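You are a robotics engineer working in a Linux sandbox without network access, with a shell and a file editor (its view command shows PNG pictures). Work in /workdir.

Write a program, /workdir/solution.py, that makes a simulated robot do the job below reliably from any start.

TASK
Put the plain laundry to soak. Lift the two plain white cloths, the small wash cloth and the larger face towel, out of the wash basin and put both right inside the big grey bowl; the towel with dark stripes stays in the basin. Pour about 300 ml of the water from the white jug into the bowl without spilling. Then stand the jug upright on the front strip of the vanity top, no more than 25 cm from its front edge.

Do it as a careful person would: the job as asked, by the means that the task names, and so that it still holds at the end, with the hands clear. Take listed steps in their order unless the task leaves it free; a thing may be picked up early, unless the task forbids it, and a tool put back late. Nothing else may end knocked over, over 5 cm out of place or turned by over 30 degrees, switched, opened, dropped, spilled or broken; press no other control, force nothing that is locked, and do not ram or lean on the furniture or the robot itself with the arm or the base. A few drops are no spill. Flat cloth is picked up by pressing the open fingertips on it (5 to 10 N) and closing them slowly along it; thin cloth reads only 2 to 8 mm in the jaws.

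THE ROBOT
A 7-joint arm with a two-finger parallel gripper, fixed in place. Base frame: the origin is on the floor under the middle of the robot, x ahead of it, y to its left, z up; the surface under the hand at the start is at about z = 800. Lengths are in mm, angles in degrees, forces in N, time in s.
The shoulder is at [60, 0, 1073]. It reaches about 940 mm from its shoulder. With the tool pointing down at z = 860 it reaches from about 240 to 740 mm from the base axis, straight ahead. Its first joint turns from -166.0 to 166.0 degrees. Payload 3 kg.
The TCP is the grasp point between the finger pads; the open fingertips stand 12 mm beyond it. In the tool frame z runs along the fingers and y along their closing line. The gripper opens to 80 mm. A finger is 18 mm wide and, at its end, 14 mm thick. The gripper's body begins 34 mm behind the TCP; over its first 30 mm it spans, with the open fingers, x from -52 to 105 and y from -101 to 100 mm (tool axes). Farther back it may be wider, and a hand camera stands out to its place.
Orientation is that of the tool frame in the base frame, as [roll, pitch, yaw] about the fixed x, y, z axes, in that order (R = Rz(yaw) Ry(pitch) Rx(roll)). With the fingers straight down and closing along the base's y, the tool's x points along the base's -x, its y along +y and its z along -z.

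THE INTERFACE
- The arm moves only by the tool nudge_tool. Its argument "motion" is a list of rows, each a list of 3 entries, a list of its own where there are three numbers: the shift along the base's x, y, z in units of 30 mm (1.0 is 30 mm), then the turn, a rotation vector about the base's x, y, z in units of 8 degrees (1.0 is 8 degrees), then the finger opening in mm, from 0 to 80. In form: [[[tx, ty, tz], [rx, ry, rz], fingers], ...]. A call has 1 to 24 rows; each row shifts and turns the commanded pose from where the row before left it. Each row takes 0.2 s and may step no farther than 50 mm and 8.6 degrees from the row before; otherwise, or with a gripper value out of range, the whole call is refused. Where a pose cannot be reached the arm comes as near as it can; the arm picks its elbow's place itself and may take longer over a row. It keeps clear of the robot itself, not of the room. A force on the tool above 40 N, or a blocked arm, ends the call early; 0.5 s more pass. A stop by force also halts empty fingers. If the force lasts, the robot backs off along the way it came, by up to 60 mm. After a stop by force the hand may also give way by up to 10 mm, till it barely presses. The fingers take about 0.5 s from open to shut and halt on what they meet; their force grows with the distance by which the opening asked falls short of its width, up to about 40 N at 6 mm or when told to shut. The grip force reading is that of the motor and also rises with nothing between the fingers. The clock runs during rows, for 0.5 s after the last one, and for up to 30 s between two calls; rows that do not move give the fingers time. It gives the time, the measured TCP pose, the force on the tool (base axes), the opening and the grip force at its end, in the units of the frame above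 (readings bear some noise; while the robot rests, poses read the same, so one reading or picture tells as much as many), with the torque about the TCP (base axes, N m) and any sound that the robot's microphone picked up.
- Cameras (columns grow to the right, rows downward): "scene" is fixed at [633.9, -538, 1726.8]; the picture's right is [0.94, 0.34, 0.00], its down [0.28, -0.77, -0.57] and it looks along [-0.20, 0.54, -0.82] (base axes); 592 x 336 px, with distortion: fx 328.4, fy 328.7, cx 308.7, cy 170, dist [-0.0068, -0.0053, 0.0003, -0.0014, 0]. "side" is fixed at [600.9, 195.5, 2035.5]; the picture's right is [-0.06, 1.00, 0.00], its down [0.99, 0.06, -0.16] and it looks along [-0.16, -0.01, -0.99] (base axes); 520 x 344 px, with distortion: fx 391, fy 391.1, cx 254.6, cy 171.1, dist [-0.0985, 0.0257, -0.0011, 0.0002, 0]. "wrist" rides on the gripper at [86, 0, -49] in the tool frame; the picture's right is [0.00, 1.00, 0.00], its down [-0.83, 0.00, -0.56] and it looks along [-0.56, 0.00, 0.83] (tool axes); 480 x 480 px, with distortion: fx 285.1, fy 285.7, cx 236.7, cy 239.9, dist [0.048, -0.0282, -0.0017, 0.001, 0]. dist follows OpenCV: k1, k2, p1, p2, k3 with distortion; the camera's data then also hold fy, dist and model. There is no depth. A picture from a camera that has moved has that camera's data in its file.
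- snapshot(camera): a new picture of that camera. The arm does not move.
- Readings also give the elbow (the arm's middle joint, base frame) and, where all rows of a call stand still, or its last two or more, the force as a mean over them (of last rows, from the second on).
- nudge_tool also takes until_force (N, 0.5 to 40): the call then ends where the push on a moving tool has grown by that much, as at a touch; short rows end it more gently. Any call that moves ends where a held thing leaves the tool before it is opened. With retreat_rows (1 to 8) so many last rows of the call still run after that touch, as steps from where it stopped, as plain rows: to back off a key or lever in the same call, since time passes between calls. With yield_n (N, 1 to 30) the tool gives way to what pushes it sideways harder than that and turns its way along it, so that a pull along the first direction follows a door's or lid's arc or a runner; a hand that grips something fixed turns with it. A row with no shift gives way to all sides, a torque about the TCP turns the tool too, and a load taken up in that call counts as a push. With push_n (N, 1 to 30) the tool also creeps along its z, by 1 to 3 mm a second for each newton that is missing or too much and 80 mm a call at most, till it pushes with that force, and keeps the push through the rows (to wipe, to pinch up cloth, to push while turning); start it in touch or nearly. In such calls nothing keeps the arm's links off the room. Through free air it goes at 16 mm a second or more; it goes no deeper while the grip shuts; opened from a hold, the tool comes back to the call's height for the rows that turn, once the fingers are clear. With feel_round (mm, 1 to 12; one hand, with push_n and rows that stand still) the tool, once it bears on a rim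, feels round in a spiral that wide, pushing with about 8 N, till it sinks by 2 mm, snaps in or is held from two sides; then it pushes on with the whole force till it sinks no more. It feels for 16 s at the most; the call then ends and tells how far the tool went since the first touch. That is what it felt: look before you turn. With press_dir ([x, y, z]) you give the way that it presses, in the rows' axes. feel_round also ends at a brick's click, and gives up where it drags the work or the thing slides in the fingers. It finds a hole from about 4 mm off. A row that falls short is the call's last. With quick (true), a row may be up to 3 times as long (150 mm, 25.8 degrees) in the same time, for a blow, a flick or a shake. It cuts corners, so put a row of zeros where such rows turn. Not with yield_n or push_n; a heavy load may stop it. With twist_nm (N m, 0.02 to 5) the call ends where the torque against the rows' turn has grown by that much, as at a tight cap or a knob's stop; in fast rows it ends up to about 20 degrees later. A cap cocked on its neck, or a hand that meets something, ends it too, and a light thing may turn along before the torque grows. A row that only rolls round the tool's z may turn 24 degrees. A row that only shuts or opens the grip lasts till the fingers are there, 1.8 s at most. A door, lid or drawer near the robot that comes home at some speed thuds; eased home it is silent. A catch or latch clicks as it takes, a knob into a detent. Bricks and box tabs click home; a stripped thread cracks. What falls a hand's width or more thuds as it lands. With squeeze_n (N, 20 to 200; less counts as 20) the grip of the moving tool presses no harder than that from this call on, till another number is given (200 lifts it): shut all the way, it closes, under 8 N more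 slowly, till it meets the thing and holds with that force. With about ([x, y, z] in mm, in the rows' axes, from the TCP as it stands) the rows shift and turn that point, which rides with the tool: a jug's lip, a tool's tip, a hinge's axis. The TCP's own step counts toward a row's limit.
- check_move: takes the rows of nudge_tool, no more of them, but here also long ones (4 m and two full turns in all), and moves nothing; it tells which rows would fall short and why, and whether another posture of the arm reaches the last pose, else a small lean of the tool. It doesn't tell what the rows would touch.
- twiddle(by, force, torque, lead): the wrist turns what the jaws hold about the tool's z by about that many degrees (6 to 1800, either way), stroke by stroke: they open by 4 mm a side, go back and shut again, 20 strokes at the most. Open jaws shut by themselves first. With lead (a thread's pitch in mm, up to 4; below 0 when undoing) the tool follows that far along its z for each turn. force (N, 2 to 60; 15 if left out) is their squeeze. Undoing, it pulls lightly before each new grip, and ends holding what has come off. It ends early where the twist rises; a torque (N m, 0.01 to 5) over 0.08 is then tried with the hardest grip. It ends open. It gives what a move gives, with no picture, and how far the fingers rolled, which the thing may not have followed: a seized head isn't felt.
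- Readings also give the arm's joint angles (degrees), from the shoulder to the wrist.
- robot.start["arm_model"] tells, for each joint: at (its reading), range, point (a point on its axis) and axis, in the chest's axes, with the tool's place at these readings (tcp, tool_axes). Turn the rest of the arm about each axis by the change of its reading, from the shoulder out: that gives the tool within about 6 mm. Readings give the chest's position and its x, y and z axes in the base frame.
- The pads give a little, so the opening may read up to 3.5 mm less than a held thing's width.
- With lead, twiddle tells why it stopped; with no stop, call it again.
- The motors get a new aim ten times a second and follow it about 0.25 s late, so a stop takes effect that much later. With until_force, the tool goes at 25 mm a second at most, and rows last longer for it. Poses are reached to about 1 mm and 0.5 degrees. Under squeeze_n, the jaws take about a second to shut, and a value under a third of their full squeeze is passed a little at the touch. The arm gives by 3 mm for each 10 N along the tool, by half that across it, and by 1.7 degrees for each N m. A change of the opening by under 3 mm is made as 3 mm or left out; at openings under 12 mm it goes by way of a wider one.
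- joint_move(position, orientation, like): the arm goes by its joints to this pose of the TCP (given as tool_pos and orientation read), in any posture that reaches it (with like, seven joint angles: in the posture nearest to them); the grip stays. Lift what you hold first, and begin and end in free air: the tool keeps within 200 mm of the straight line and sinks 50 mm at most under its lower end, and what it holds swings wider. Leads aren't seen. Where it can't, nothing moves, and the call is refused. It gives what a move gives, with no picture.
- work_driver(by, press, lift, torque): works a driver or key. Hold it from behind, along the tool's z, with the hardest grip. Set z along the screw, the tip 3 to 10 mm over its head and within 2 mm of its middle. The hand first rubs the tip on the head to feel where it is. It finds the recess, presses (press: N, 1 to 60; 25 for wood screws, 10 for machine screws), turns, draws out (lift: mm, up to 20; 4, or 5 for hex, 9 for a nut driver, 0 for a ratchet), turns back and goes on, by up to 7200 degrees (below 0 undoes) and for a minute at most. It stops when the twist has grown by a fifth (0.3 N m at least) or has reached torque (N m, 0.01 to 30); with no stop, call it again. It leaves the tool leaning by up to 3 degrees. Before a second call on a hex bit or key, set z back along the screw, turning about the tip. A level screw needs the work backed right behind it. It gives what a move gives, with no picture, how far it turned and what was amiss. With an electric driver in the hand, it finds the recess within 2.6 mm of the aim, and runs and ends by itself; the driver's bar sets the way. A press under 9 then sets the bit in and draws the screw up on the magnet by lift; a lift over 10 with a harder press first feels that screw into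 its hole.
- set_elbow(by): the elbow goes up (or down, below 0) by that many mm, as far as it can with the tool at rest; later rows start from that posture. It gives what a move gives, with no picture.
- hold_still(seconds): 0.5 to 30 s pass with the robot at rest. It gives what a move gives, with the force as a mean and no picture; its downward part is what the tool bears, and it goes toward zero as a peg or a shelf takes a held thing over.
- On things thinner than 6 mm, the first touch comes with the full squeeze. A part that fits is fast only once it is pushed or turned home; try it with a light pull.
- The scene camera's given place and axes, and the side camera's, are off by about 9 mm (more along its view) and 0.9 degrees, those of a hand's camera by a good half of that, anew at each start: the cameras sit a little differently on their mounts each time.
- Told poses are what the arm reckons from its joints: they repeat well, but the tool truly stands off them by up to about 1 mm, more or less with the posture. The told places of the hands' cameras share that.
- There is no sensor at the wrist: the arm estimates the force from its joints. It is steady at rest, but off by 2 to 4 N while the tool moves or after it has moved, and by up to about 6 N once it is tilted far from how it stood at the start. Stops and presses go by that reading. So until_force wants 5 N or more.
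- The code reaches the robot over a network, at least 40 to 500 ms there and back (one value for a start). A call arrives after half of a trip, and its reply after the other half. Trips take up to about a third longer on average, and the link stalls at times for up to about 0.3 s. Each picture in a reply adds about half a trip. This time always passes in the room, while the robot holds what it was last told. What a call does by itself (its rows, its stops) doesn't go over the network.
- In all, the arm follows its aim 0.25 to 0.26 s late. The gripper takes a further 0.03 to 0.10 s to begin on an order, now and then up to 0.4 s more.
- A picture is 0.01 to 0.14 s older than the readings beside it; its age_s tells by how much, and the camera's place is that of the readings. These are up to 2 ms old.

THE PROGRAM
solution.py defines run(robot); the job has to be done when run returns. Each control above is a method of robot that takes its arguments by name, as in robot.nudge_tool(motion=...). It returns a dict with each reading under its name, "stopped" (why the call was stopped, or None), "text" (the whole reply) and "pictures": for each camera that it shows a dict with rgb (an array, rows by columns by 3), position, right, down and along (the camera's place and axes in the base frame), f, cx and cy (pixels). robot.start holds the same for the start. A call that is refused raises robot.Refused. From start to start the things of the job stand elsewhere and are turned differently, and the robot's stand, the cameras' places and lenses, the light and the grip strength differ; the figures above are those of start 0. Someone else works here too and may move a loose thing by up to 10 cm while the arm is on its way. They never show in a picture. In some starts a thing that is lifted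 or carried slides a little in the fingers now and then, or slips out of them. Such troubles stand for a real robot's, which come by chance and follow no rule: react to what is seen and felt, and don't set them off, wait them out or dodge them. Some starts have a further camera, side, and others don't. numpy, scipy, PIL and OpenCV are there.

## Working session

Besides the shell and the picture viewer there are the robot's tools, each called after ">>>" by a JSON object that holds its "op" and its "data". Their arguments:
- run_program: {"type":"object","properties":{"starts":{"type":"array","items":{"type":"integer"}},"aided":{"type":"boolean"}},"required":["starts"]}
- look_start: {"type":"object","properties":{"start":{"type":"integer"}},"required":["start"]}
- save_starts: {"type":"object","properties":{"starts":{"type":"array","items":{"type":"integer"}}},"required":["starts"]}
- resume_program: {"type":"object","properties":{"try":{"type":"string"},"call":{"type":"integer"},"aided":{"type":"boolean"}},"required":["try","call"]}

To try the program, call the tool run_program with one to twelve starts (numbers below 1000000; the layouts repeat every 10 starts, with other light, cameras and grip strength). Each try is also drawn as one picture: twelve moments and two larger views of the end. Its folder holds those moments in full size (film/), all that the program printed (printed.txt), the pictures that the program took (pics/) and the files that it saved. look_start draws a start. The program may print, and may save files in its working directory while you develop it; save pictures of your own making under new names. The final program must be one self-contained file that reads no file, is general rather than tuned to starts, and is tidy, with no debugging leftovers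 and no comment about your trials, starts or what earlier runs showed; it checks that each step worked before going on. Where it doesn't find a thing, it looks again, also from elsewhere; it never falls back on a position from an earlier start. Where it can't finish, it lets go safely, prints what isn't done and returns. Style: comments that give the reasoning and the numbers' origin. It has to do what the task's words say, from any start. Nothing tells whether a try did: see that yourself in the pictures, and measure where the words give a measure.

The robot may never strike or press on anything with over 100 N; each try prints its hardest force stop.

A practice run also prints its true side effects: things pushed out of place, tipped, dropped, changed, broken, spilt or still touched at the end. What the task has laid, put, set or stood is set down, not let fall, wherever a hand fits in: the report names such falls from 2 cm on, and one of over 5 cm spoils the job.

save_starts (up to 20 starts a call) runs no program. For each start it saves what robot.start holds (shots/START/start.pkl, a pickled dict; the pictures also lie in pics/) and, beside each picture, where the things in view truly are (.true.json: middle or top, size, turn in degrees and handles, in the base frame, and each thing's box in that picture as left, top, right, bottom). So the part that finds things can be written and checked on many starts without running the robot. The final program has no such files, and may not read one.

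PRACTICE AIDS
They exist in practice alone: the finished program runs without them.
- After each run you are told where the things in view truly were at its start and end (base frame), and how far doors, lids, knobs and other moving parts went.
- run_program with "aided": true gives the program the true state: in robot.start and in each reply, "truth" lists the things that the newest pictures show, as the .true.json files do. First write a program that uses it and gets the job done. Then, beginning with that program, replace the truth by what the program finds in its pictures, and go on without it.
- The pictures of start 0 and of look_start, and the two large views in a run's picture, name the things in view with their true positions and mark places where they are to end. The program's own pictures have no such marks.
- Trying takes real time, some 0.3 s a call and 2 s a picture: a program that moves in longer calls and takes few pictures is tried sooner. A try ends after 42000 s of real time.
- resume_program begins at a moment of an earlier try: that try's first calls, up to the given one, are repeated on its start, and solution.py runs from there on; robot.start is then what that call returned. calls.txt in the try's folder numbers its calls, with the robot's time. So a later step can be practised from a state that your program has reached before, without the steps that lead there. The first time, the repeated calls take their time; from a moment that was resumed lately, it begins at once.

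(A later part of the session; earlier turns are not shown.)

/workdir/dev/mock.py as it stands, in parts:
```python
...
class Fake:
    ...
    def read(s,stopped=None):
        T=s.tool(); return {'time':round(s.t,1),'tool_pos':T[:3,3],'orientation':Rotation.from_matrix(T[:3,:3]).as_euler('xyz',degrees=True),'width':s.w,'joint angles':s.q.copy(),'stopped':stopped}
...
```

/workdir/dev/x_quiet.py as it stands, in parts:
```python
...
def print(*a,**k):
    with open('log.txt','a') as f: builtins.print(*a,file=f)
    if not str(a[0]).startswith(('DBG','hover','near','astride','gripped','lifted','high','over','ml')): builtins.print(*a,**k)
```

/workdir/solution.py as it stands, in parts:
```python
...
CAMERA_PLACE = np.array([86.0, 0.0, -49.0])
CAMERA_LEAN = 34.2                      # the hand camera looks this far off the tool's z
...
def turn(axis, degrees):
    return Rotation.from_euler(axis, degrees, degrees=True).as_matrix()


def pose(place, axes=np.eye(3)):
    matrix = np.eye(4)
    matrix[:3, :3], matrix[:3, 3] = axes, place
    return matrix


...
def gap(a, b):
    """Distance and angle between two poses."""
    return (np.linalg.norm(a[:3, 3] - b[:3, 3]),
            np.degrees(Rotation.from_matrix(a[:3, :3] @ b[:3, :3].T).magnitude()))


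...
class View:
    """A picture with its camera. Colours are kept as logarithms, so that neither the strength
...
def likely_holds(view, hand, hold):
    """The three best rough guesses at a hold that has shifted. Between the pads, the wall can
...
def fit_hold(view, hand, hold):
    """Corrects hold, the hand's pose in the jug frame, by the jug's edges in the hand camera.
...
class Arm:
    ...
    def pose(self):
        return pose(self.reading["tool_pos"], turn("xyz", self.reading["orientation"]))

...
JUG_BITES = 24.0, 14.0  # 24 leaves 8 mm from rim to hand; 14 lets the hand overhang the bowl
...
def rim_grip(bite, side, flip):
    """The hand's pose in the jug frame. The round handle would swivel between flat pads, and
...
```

View /workdir/runs/051_start147/film.png

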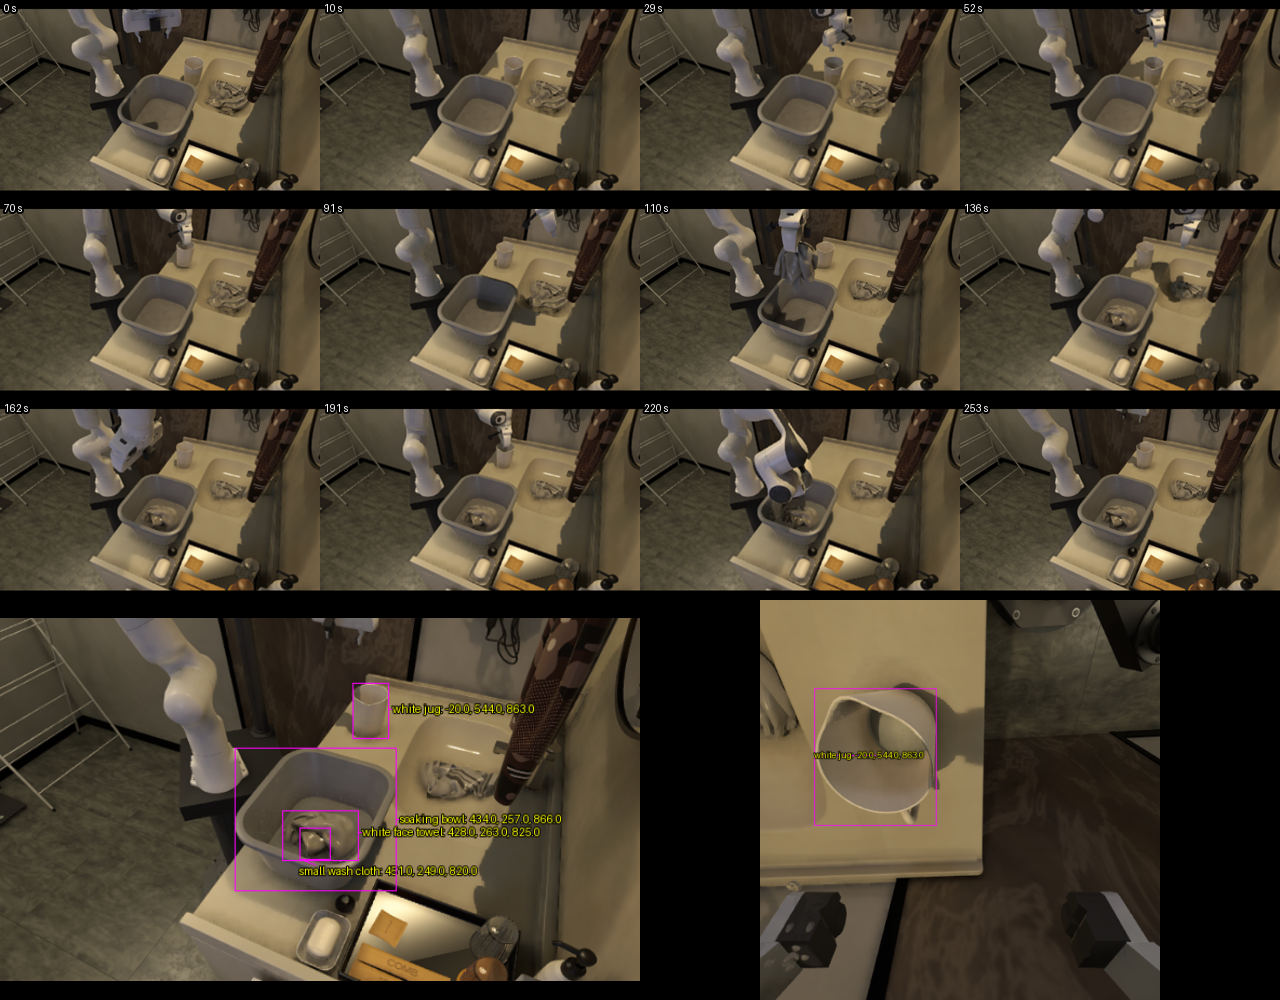

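View /workdir/view/end051_0.png

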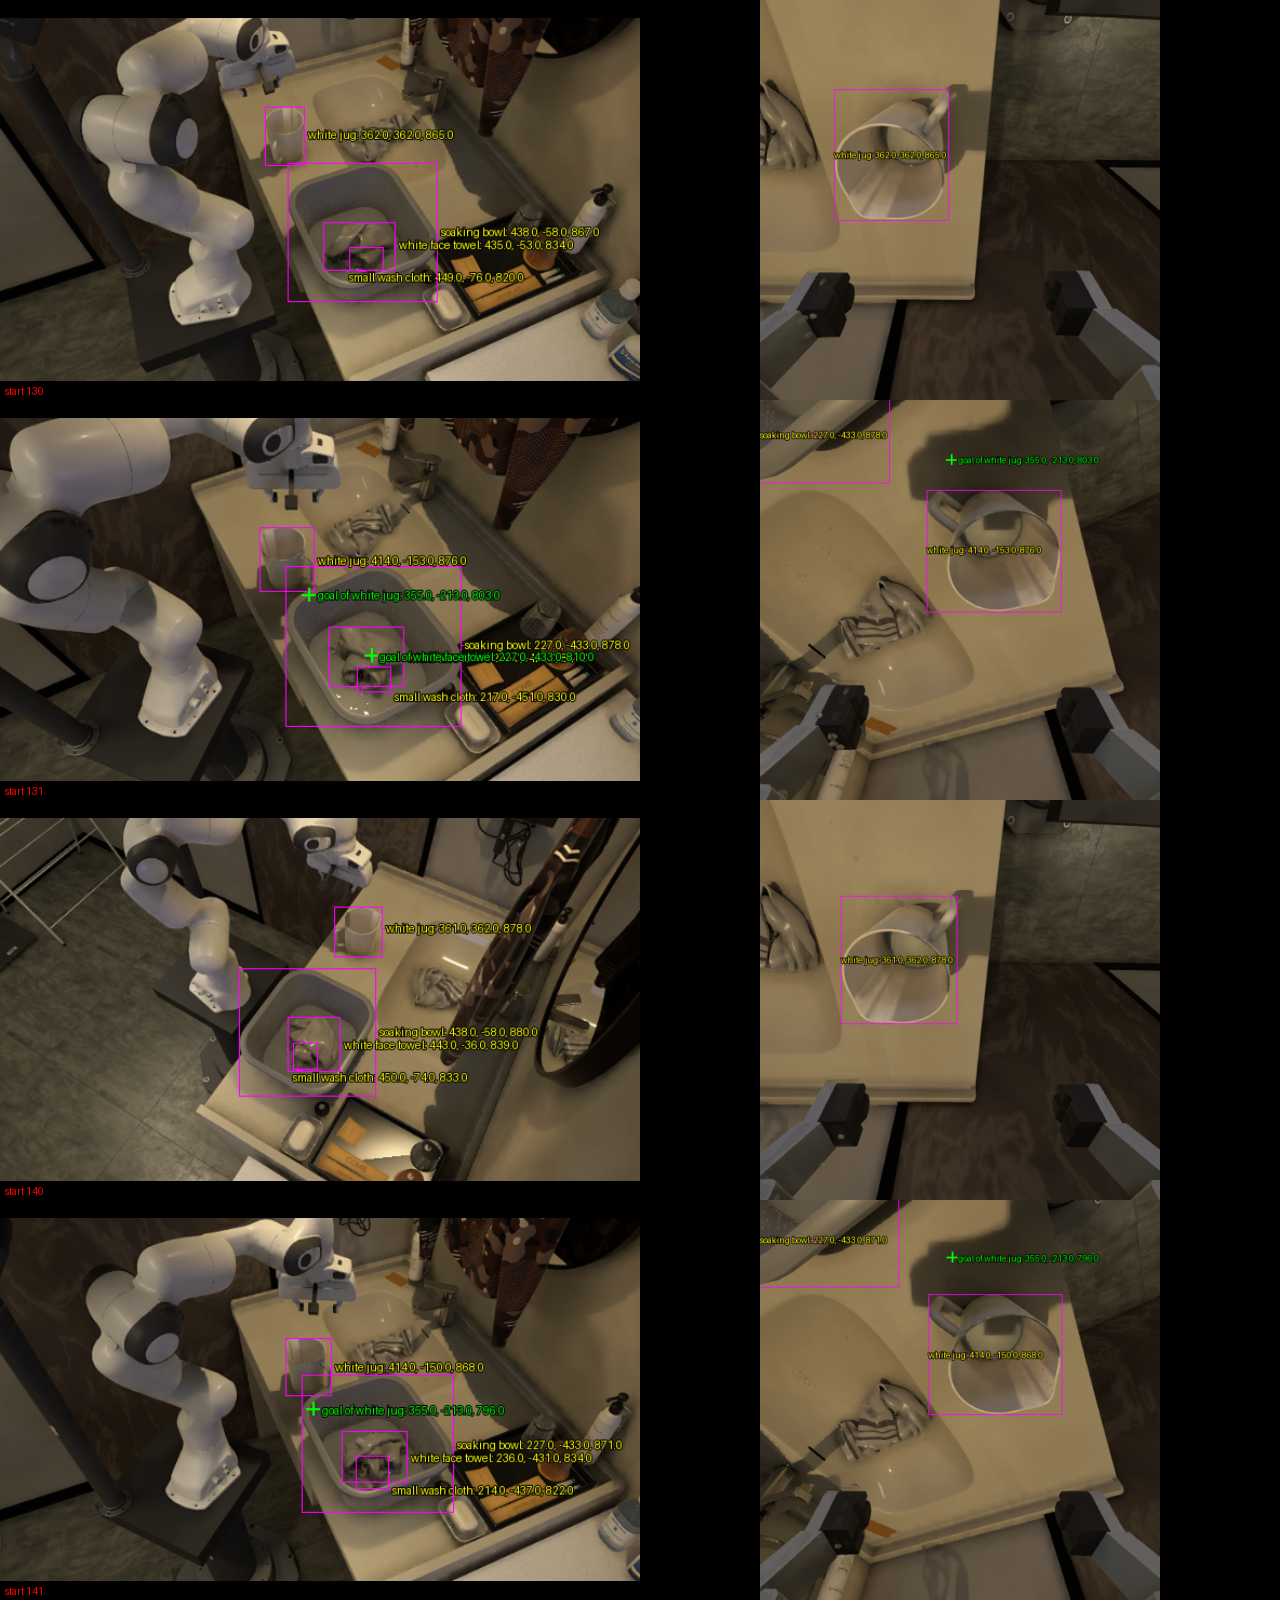

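View /workdir/view/end051_1.png

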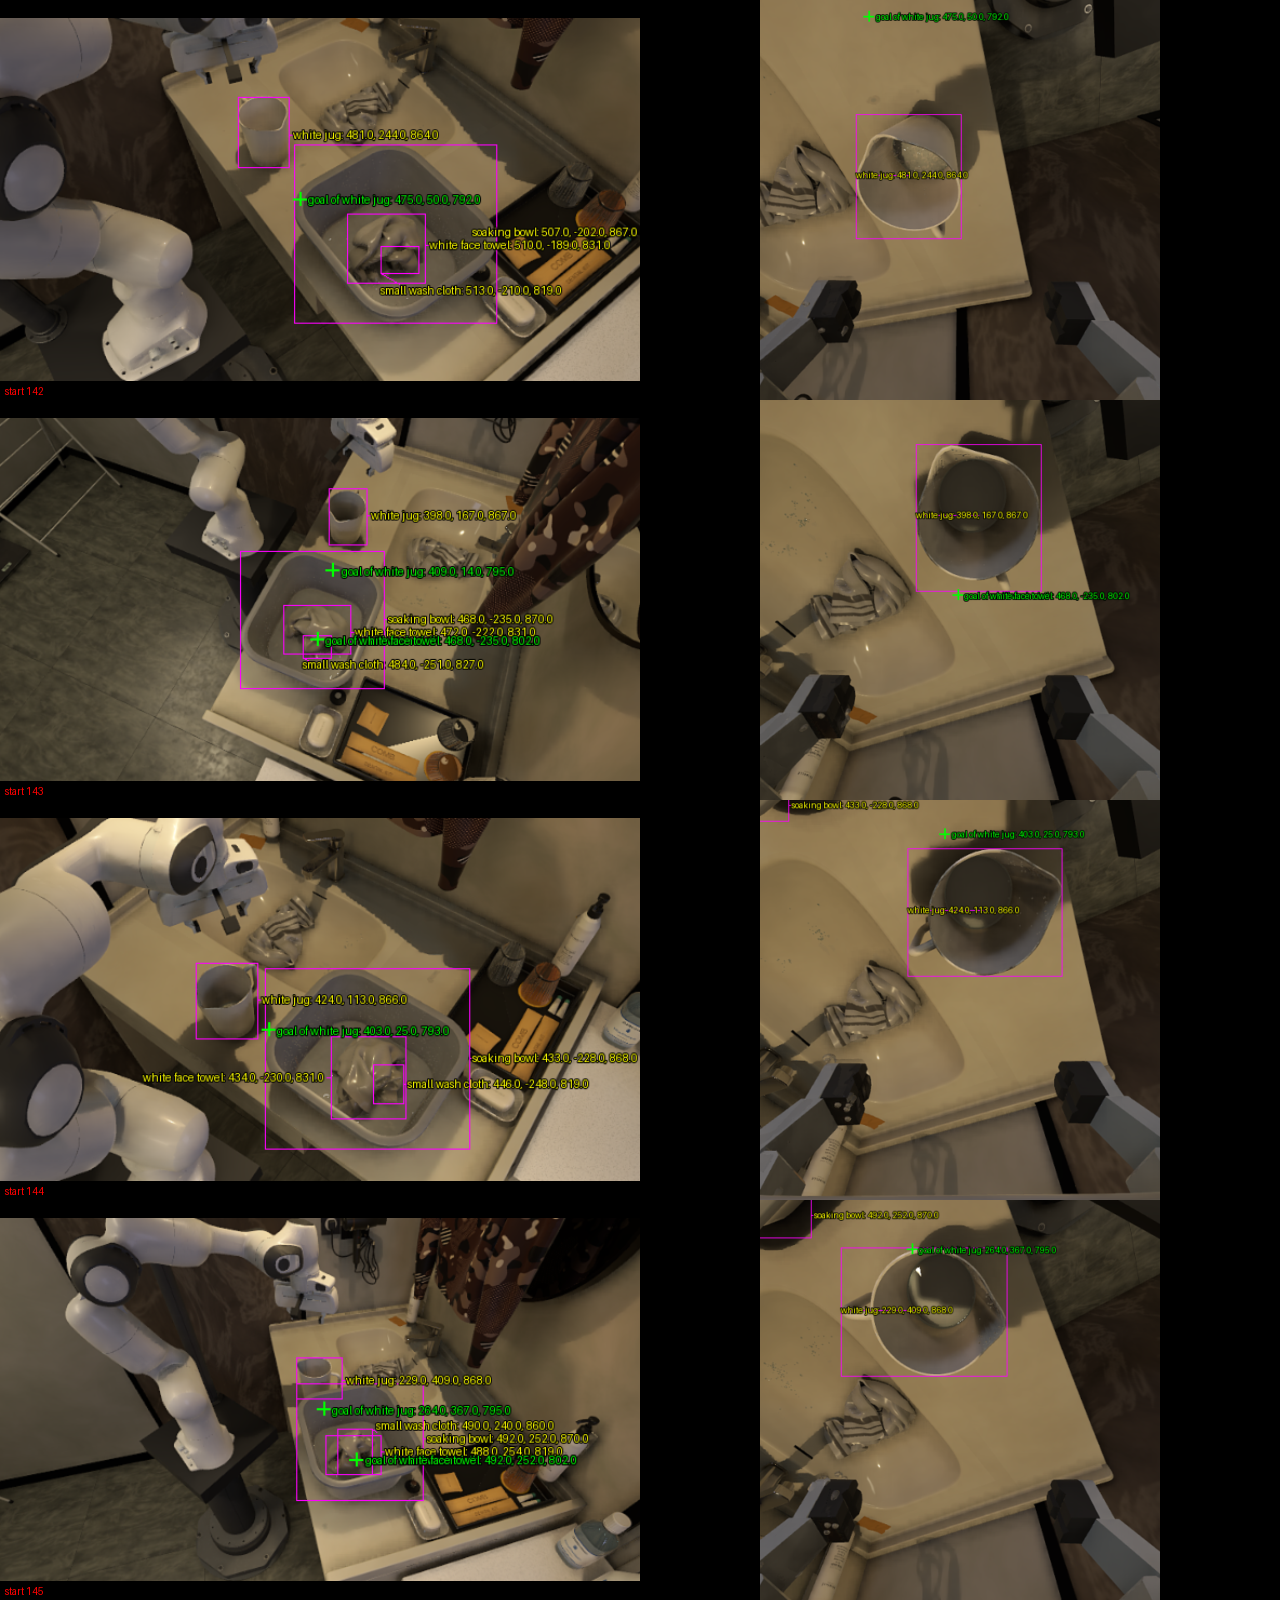

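View /workdir/view/end051_2.png

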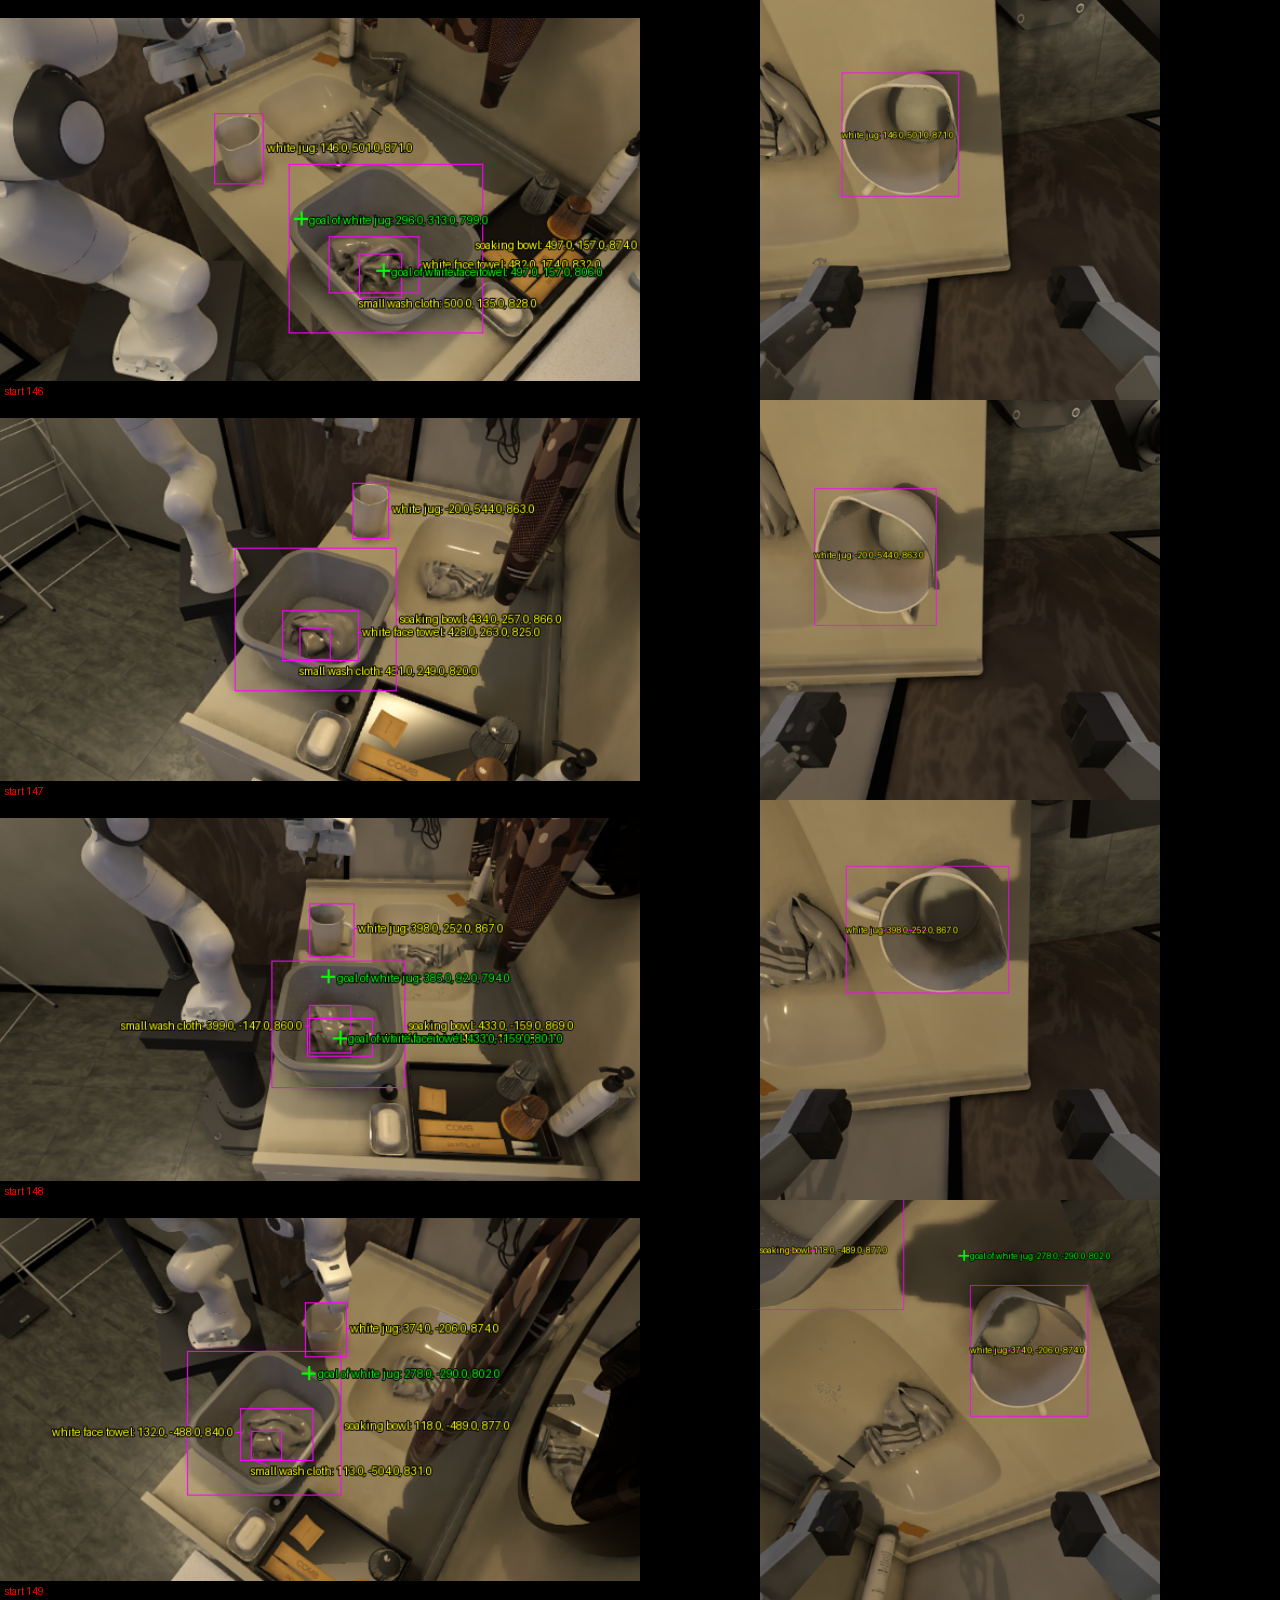

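```bash
cd /workdir && cat > dev/judge051.py <<'E'
import numpy as np
D={
130:((438,-58,867,-89),[[447,-100,798],[494,-76,817],[414,-23,800],[471,-22,798],[481,-69,798],[419,-15,799],[355,-30,808],[384,-79,798]],(362,362,865),(383,191,792,-89)),
131:((227,-433,878,-132),[[204,-444,809],[222,-484,824],[227,-390,810],[261,-431,809],[244,-485,810],[241,-376,810],[272,-375,815],[173,-417,810]],(414,-153,876),(355,-213,803,-132)),
140:((438,-58,880,-89),[[457,-94,812],[490,-107,820],[423,-10,812],[470,-25,812],[488,-78,811],[444,-5,813],[410,1,812],[389,-78,814]],(361,362,878),(383,191,806,-89)),
141:((227,-433,871,-132),[[190,-424,802],[199,-479,831],[238,-381,814],[259,-427,802],[231,-470,802],[297,-386,807],[130,-392,802],[182,-410,802]],(414,-150,868),(355,-213,796,-132)),
142:((507,-202,867,-94),[[500,-223,798],[532,-214,821],[476,-168,801],[528,-168,798],[551,-216,806],[509,-146,798],[407,-178,800],[462,-245,803]],(481,244,864),(475,50,792,-94)),
143:((468,-235,870,-88),[[462,-246,800],[535,-272,809],[446,-214,805],[482,-206,803],[519,-244,801],[450,-207,813],[368,-258,802],[438,-254,803]],(398,167,867),(409,14,795,-88)),
144:((433,-228,868,-95),[[401,-290,800],[468,-266,805],[402,-199,800],[447,-206,799],[473,-236,811],[402,-166,800],[321,-209,800],[387,-268,800]],(424,113,866),(403,25,793,-95)),
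145:((492,252,870,-38),[[472,223,855],[540,269,867],[450,240,838],[504,232,847],[516,241,802],[455,243,803],[463,196,801],[505,190,801]],(229,409,868),(264,367,795,-38)),
146:((497,157,874,-49),[[522,129,805],[522,149,844],[478,112,826],[494,176,804],[539,143,808],[446,166,806],[431,220,805],[453,108,816]],(146,501,871),(296,313,799,-49)),
147:((434,257,866,-39),[[478,244,797],[488,283,826],[397,252,798],[460,284,797],[485,284,797],[396,288,797],[381,168,802],[419,200,797]],(-20,544,863),(207,374,791,-39)),
148:((433,-159,869,-90),[[391,-191,845],[455,-150,859],[346,-123,813],[400,-131,844],[425,-152,800],[437,-132,806],[353,-175,801],[383,-193,800]],(398,252,867),(385,92,794,-90)),
149:((118,-489,877,-140),[[105,-518,808],[133,-548,827],[132,-440,812],[156,-496,808],[131,-530,808],[161,-442,811],[27,-452,809],[69,-480,809]],(374,-206,874),(278,-290,802,-140)),
}
def loc(f,p):
    a=np.radians(f[3]);d=np.array(p,float)[...,:2]-f[:2]
    return d@np.array([[np.cos(a),-np.sin(a)],[np.sin(a),np.cos(a)]])
for s,(b,c,j,st) in D.items():
    print(s,'corners max |x|,|y| in bowl',abs(loc(b,c)).max(0).round(),'under rim',b[2]+75-max(p[2] for p in c),'jug in strip frame',loc(st,j).round(),'jug mid above top',j[2]-st[2])
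E
python dev/judge051.py; grep -h -o '"name": "front strip[^}]*' shots/0/pics/*.true.json shots/0/*.true.json 2>/dev/null | head -1; grep -n -E 'open\(|pickle|imwrite|truth|DBG' solution.py
```

```text
130 corners max |x|,|y| in bowl [43. 82.] under rim 125 jug in strip frame [-171.  -18.] jug mid above top 73
131 corners max |x|,|y| in bowl [73. 51.] under rim 129 jug in strip frame [-84.   4.] jug mid above top 73
140 corners max |x|,|y| in bowl [59. 51.] under rim 135 jug in strip frame [-171.  -19.] jug mid above top 72
141 corners max |x|,|y| in bowl [ 82. 100.] under rim 115 jug in strip frame [-86.   2.] jug mid above top 72
142 corners max |x|,|y| in bowl [ 56. 101.] under rim 121 jug in strip frame [-194.   -8.] jug mid above top 72
143 corners max |x|,|y| in bowl [ 39. 101.] under rim 132 jug in strip frame [-153.   -6.] jug mid above top 72
144 corners max |x|,|y| in bowl [ 65. 113.] under rim 132 jug in strip frame [-89.  13.] jug mid above top 73
145 corners max |x|,|y| in bowl [48. 62.] under rim 78 jug in strip frame [-53.  12.] jug mid above top 73
146 corners max |x|,|y| in bowl [91. 65.] under rim 105 jug in strip frame [-240.   10.] jug mid above top 72
147 corners max |x|,|y| in bowl [ 49. 103.] under rim 115 jug in strip frame [-283.  -11.] jug mid above top 72
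148 corners max |x|,|y| in bowl [36. 87.] under rim 85 jug in strip frame [-160.   13.] jug mid above top 73
149 corners max |x|,|y| in bowl [63. 87.] under rim 125 jug in strip frame [-128.   -3.] jug mid above top 72
"name": "front strip of the vanity top", "top": [383.0, 191.0, 800.0], "size": [1110.0, 254.0], "yaw": -89.0
1382:def ease_open(arm):
1393:    ease_open(arm)
1410:    ease_open(arm)
1555:        ease_open(arm)
```

```bash
cd /workdir && cat > dev/v2.py <<'E'
import sys,json,glob; sys.path.insert(0,'/workdir')
from solution import *
from PIL import Image, ImageDraw
def load(f):
    d=json.load(open(f[:-4]+'.json')); d['rgb']=np.array(Image.open(f).convert('RGB')); return d
C=np.linalg.inv(pose(CAMERA_PLACE,turn('y',-CAMERA_LEAN)@turn('z',90)))
S=[130,131,*range(140,150)]
im=Image.new('RGB',(1440,960))
for n,s in enumerate(S):
    F=sorted(glob.glob(f'runs/051_start{s}/pics/*_wrist.png'))[-9:-2]
    V=[View(load(f)) for f in F]
    h0,sh=max((fit_hold(V[0],V[0].told@C,rim_grip(b,a,f)) for b,a,f in product(JUG_BITES,(1,-1),(1,-1))),key=lambda x:x[1])
    out=[];h=h0
    for v in V[1:6]:
        hand=v.told@C
        h,q=max((fit_hold(v,hand,g) for g in [h,*likely_holds(v,hand,h)]),key=lambda x:x[1]-0.003*sum(gap(x[0],h)))
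        out.append('%4.1fmm %4.1f° (%.2f)'%(*gap(h,h0),q))
    print(s,'%.2f'%sh,' | '.join(out))
    for k,f in enumerate((F[2],F[3])):
        p=Image.open(f).convert('RGB').resize((240,240)); ImageDraw.Draw(p).text((3,3),f'{s} '+('before','after')[k],fill=(255,0,0))
        im.paste(p,((n%3)*480+k*240,(n//3)*240))
im.save('view/held051.png')
a=Image.new('RGB',(1280,1200))
for i,s in enumerate((145,148)): a.paste(Image.open(f'runs/051_start{s}/film.png').convert('RGB').crop((0,0,1280,600)),(0,600*i))
a.save('view/two_trips051.png')
E
python dev/v2.py
```

```text
130 0.84  1.3mm  1.3° (0.84) |  0.9mm  1.6° (0.79) |  0.8mm  1.6° (0.74) |  1.1mm  1.2° (0.81) |  3.2mm  2.7° (0.85)
131 0.84  2.2mm  1.1° (0.81) |  4.7mm  1.1° (0.78) |  4.7mm  1.2° (0.79) |  4.8mm  0.9° (0.84) |  4.6mm  0.9° (0.86)
140 0.86  1.1mm  1.2° (0.79) |  0.8mm  1.6° (0.81) |  0.9mm  1.7° (0.81) |  0.8mm  1.4° (0.80) |  0.9mm  1.4° (0.83)
141 0.87  0.7mm  1.7° (0.82) |  0.4mm  1.7° (0.78) |  0.4mm  1.8° (0.77) |  0.4mm  1.9° (0.84) |  0.5mm  1.9° (0.86)
142 0.69  1.0mm  1.1° (0.64) |  1.1mm  1.1° (0.61) |  1.2mm  1.0° (0.60) |  0.9mm  0.9° (0.72) |  1.0mm  0.9° (0.73)
143 0.88  0.4mm  1.3° (0.86) |  2.0mm  2.0° (0.74) |  1.9mm  2.1° (0.75) |  0.7mm  1.4° (0.84) |  0.2mm  1.3° (0.85)
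144 0.81  1.0mm  1.0° (0.68) |  2.4mm  1.6° (0.73) |  2.3mm  1.7° (0.76) |  1.6mm  0.9° (0.73) |  1.5mm  0.4° (0.75)
145 0.85  1.1mm  0.7° (0.85) |  0.8mm  1.0° (0.75) |  0.6mm  1.2° (0.74) |  1.2mm  0.7° (0.86) |  0.9mm  0.8° (0.84)
146 0.70  0.5mm  1.4° (0.74) |  1.1mm  1.5° (0.79) |  1.0mm  1.5° (0.79) |  0.8mm  1.2° (0.70) |  0.8mm  1.2° (0.75)
147 0.51  3.7mm  1.9° (0.68) |  4.5mm  2.9° (0.69) |  4.3mm  2.7° (0.66) |  3.6mm  2.0° (0.69) |  4.5mm  2.7° (0.71)
148 0.85  1.0mm  1.2° (0.85) |  0.9mm  1.4° (0.81) |  0.9mm  1.4° (0.81) |  0.9mm  1.3° (0.84) |  0.8mm  1.2° (0.85)
149 0.81  0.4mm  1.0° (0.76) |  0.6mm  1.4° (0.69) |  0.8mm  1.4° (0.67) |  1.1mm  1.0° (0.75) |  0.6mm  1.1° (0.75)
```

View /workdir/view/held051.png

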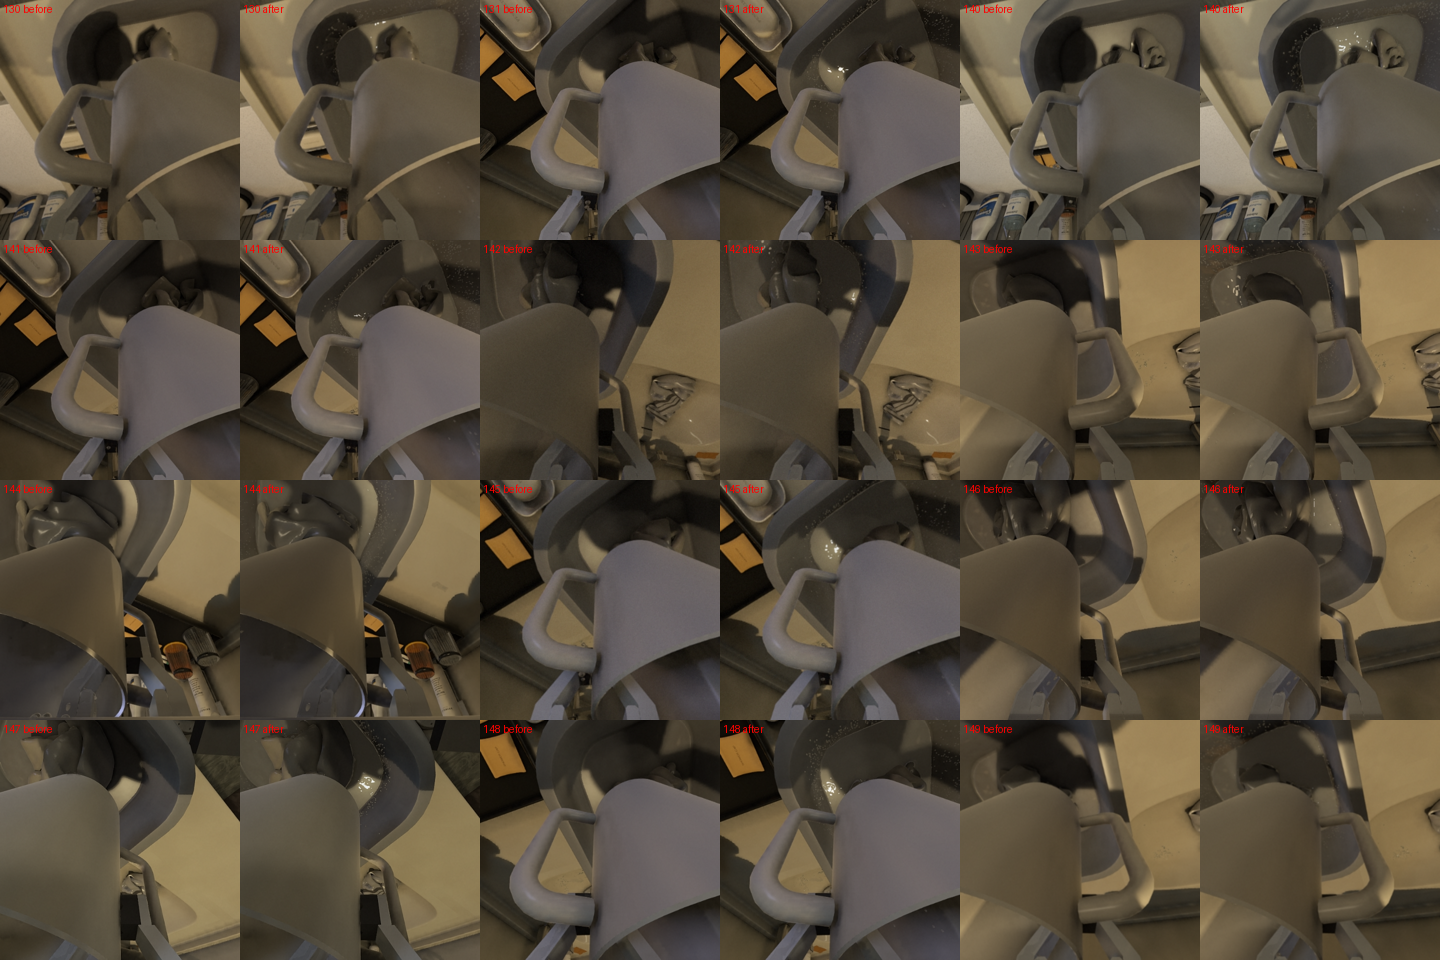

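View /workdir/view/two_trips051.png

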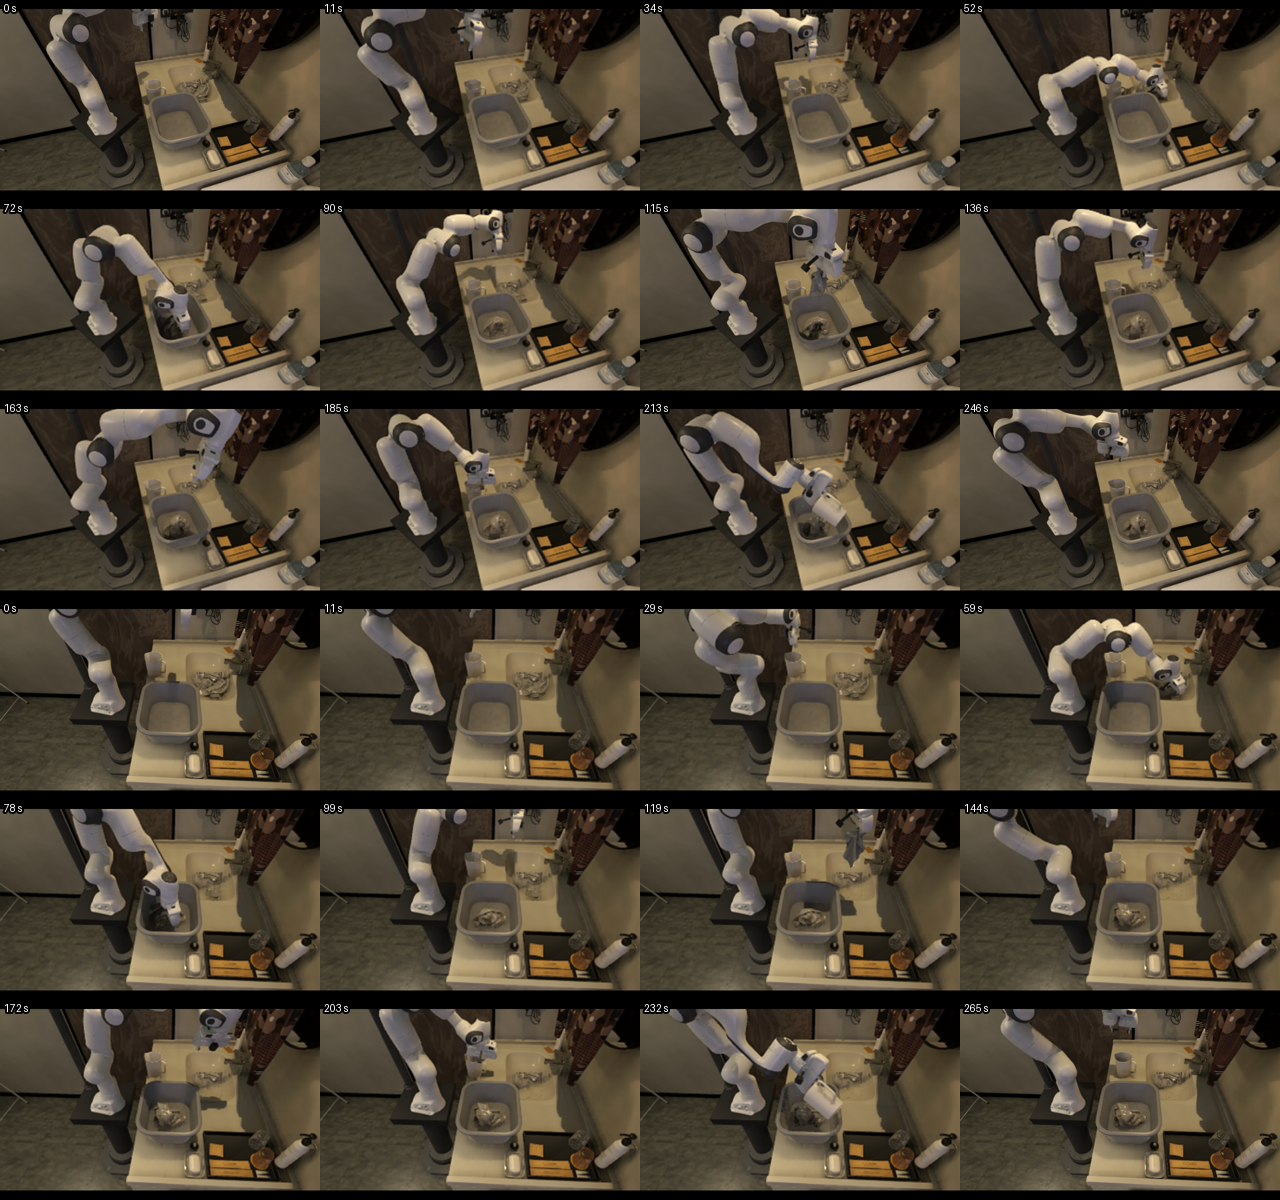

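```bash
cd /workdir && python - <<'E'
import glob
from PIL import Image
F=sorted(glob.glob('runs/051_start144/pics/*_wrist.png'))[-9:-2]
im=Image.new('RGB',(1440,720))
for k,f in enumerate((F[2],F[3])):
    im.paste(Image.open(f).convert('RGB').crop((240,60,480,300)).resize((720,720),Image.LANCZOS),(720*k,0))
im.save('view/drops144.png'); print(F[2],F[3],open(F[3][:-4]+'.json').read())
E
cat runs/051_start144/printed.txt; cmp solution.py runs/051_start144/solution.py && echo unchanged
```

```text
runs/051_start144/pics/108_wrist.png runs/051_start144/pics/118_wrist.png {"position": [526.7, -125.4, 1141.4], "right": [0.9358, 0.3472, -0.06], "down": [0.3196, -0.7643, 0.5601], "along": [0.1486, -0.5434, -0.8263], "f": 285.1, "cx": 236.7, "cy": 239.9, "fy": 285.7, "dist": [0.048, -0.0282, -0.0017, 0.001, 0], "model": "radial", "age_s": 0.025}
The plain cloths are in the bowl, and the striped towel is still in the basin.
310 of the jug's 383 ml are poured, and it stands 126 mm from the front edge.
unchanged
```

View /workdir/view/drops144.png

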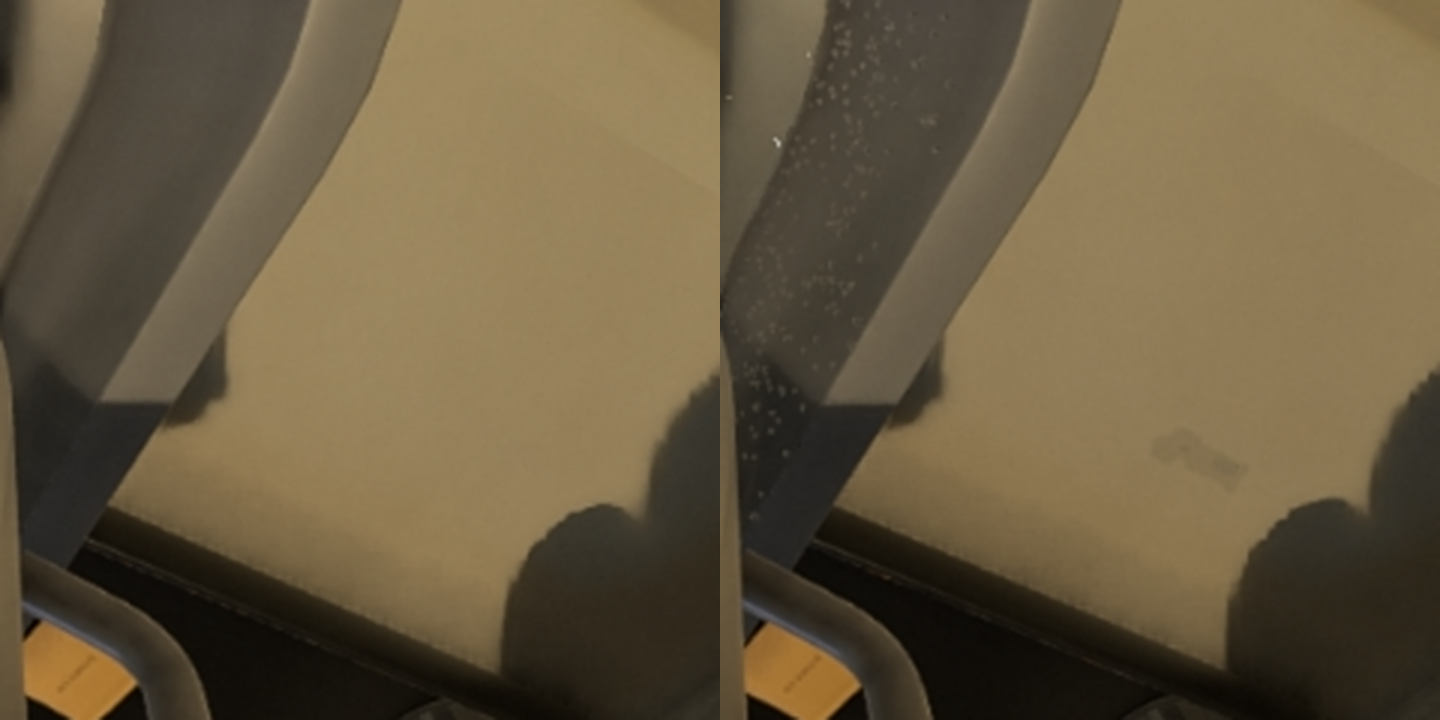

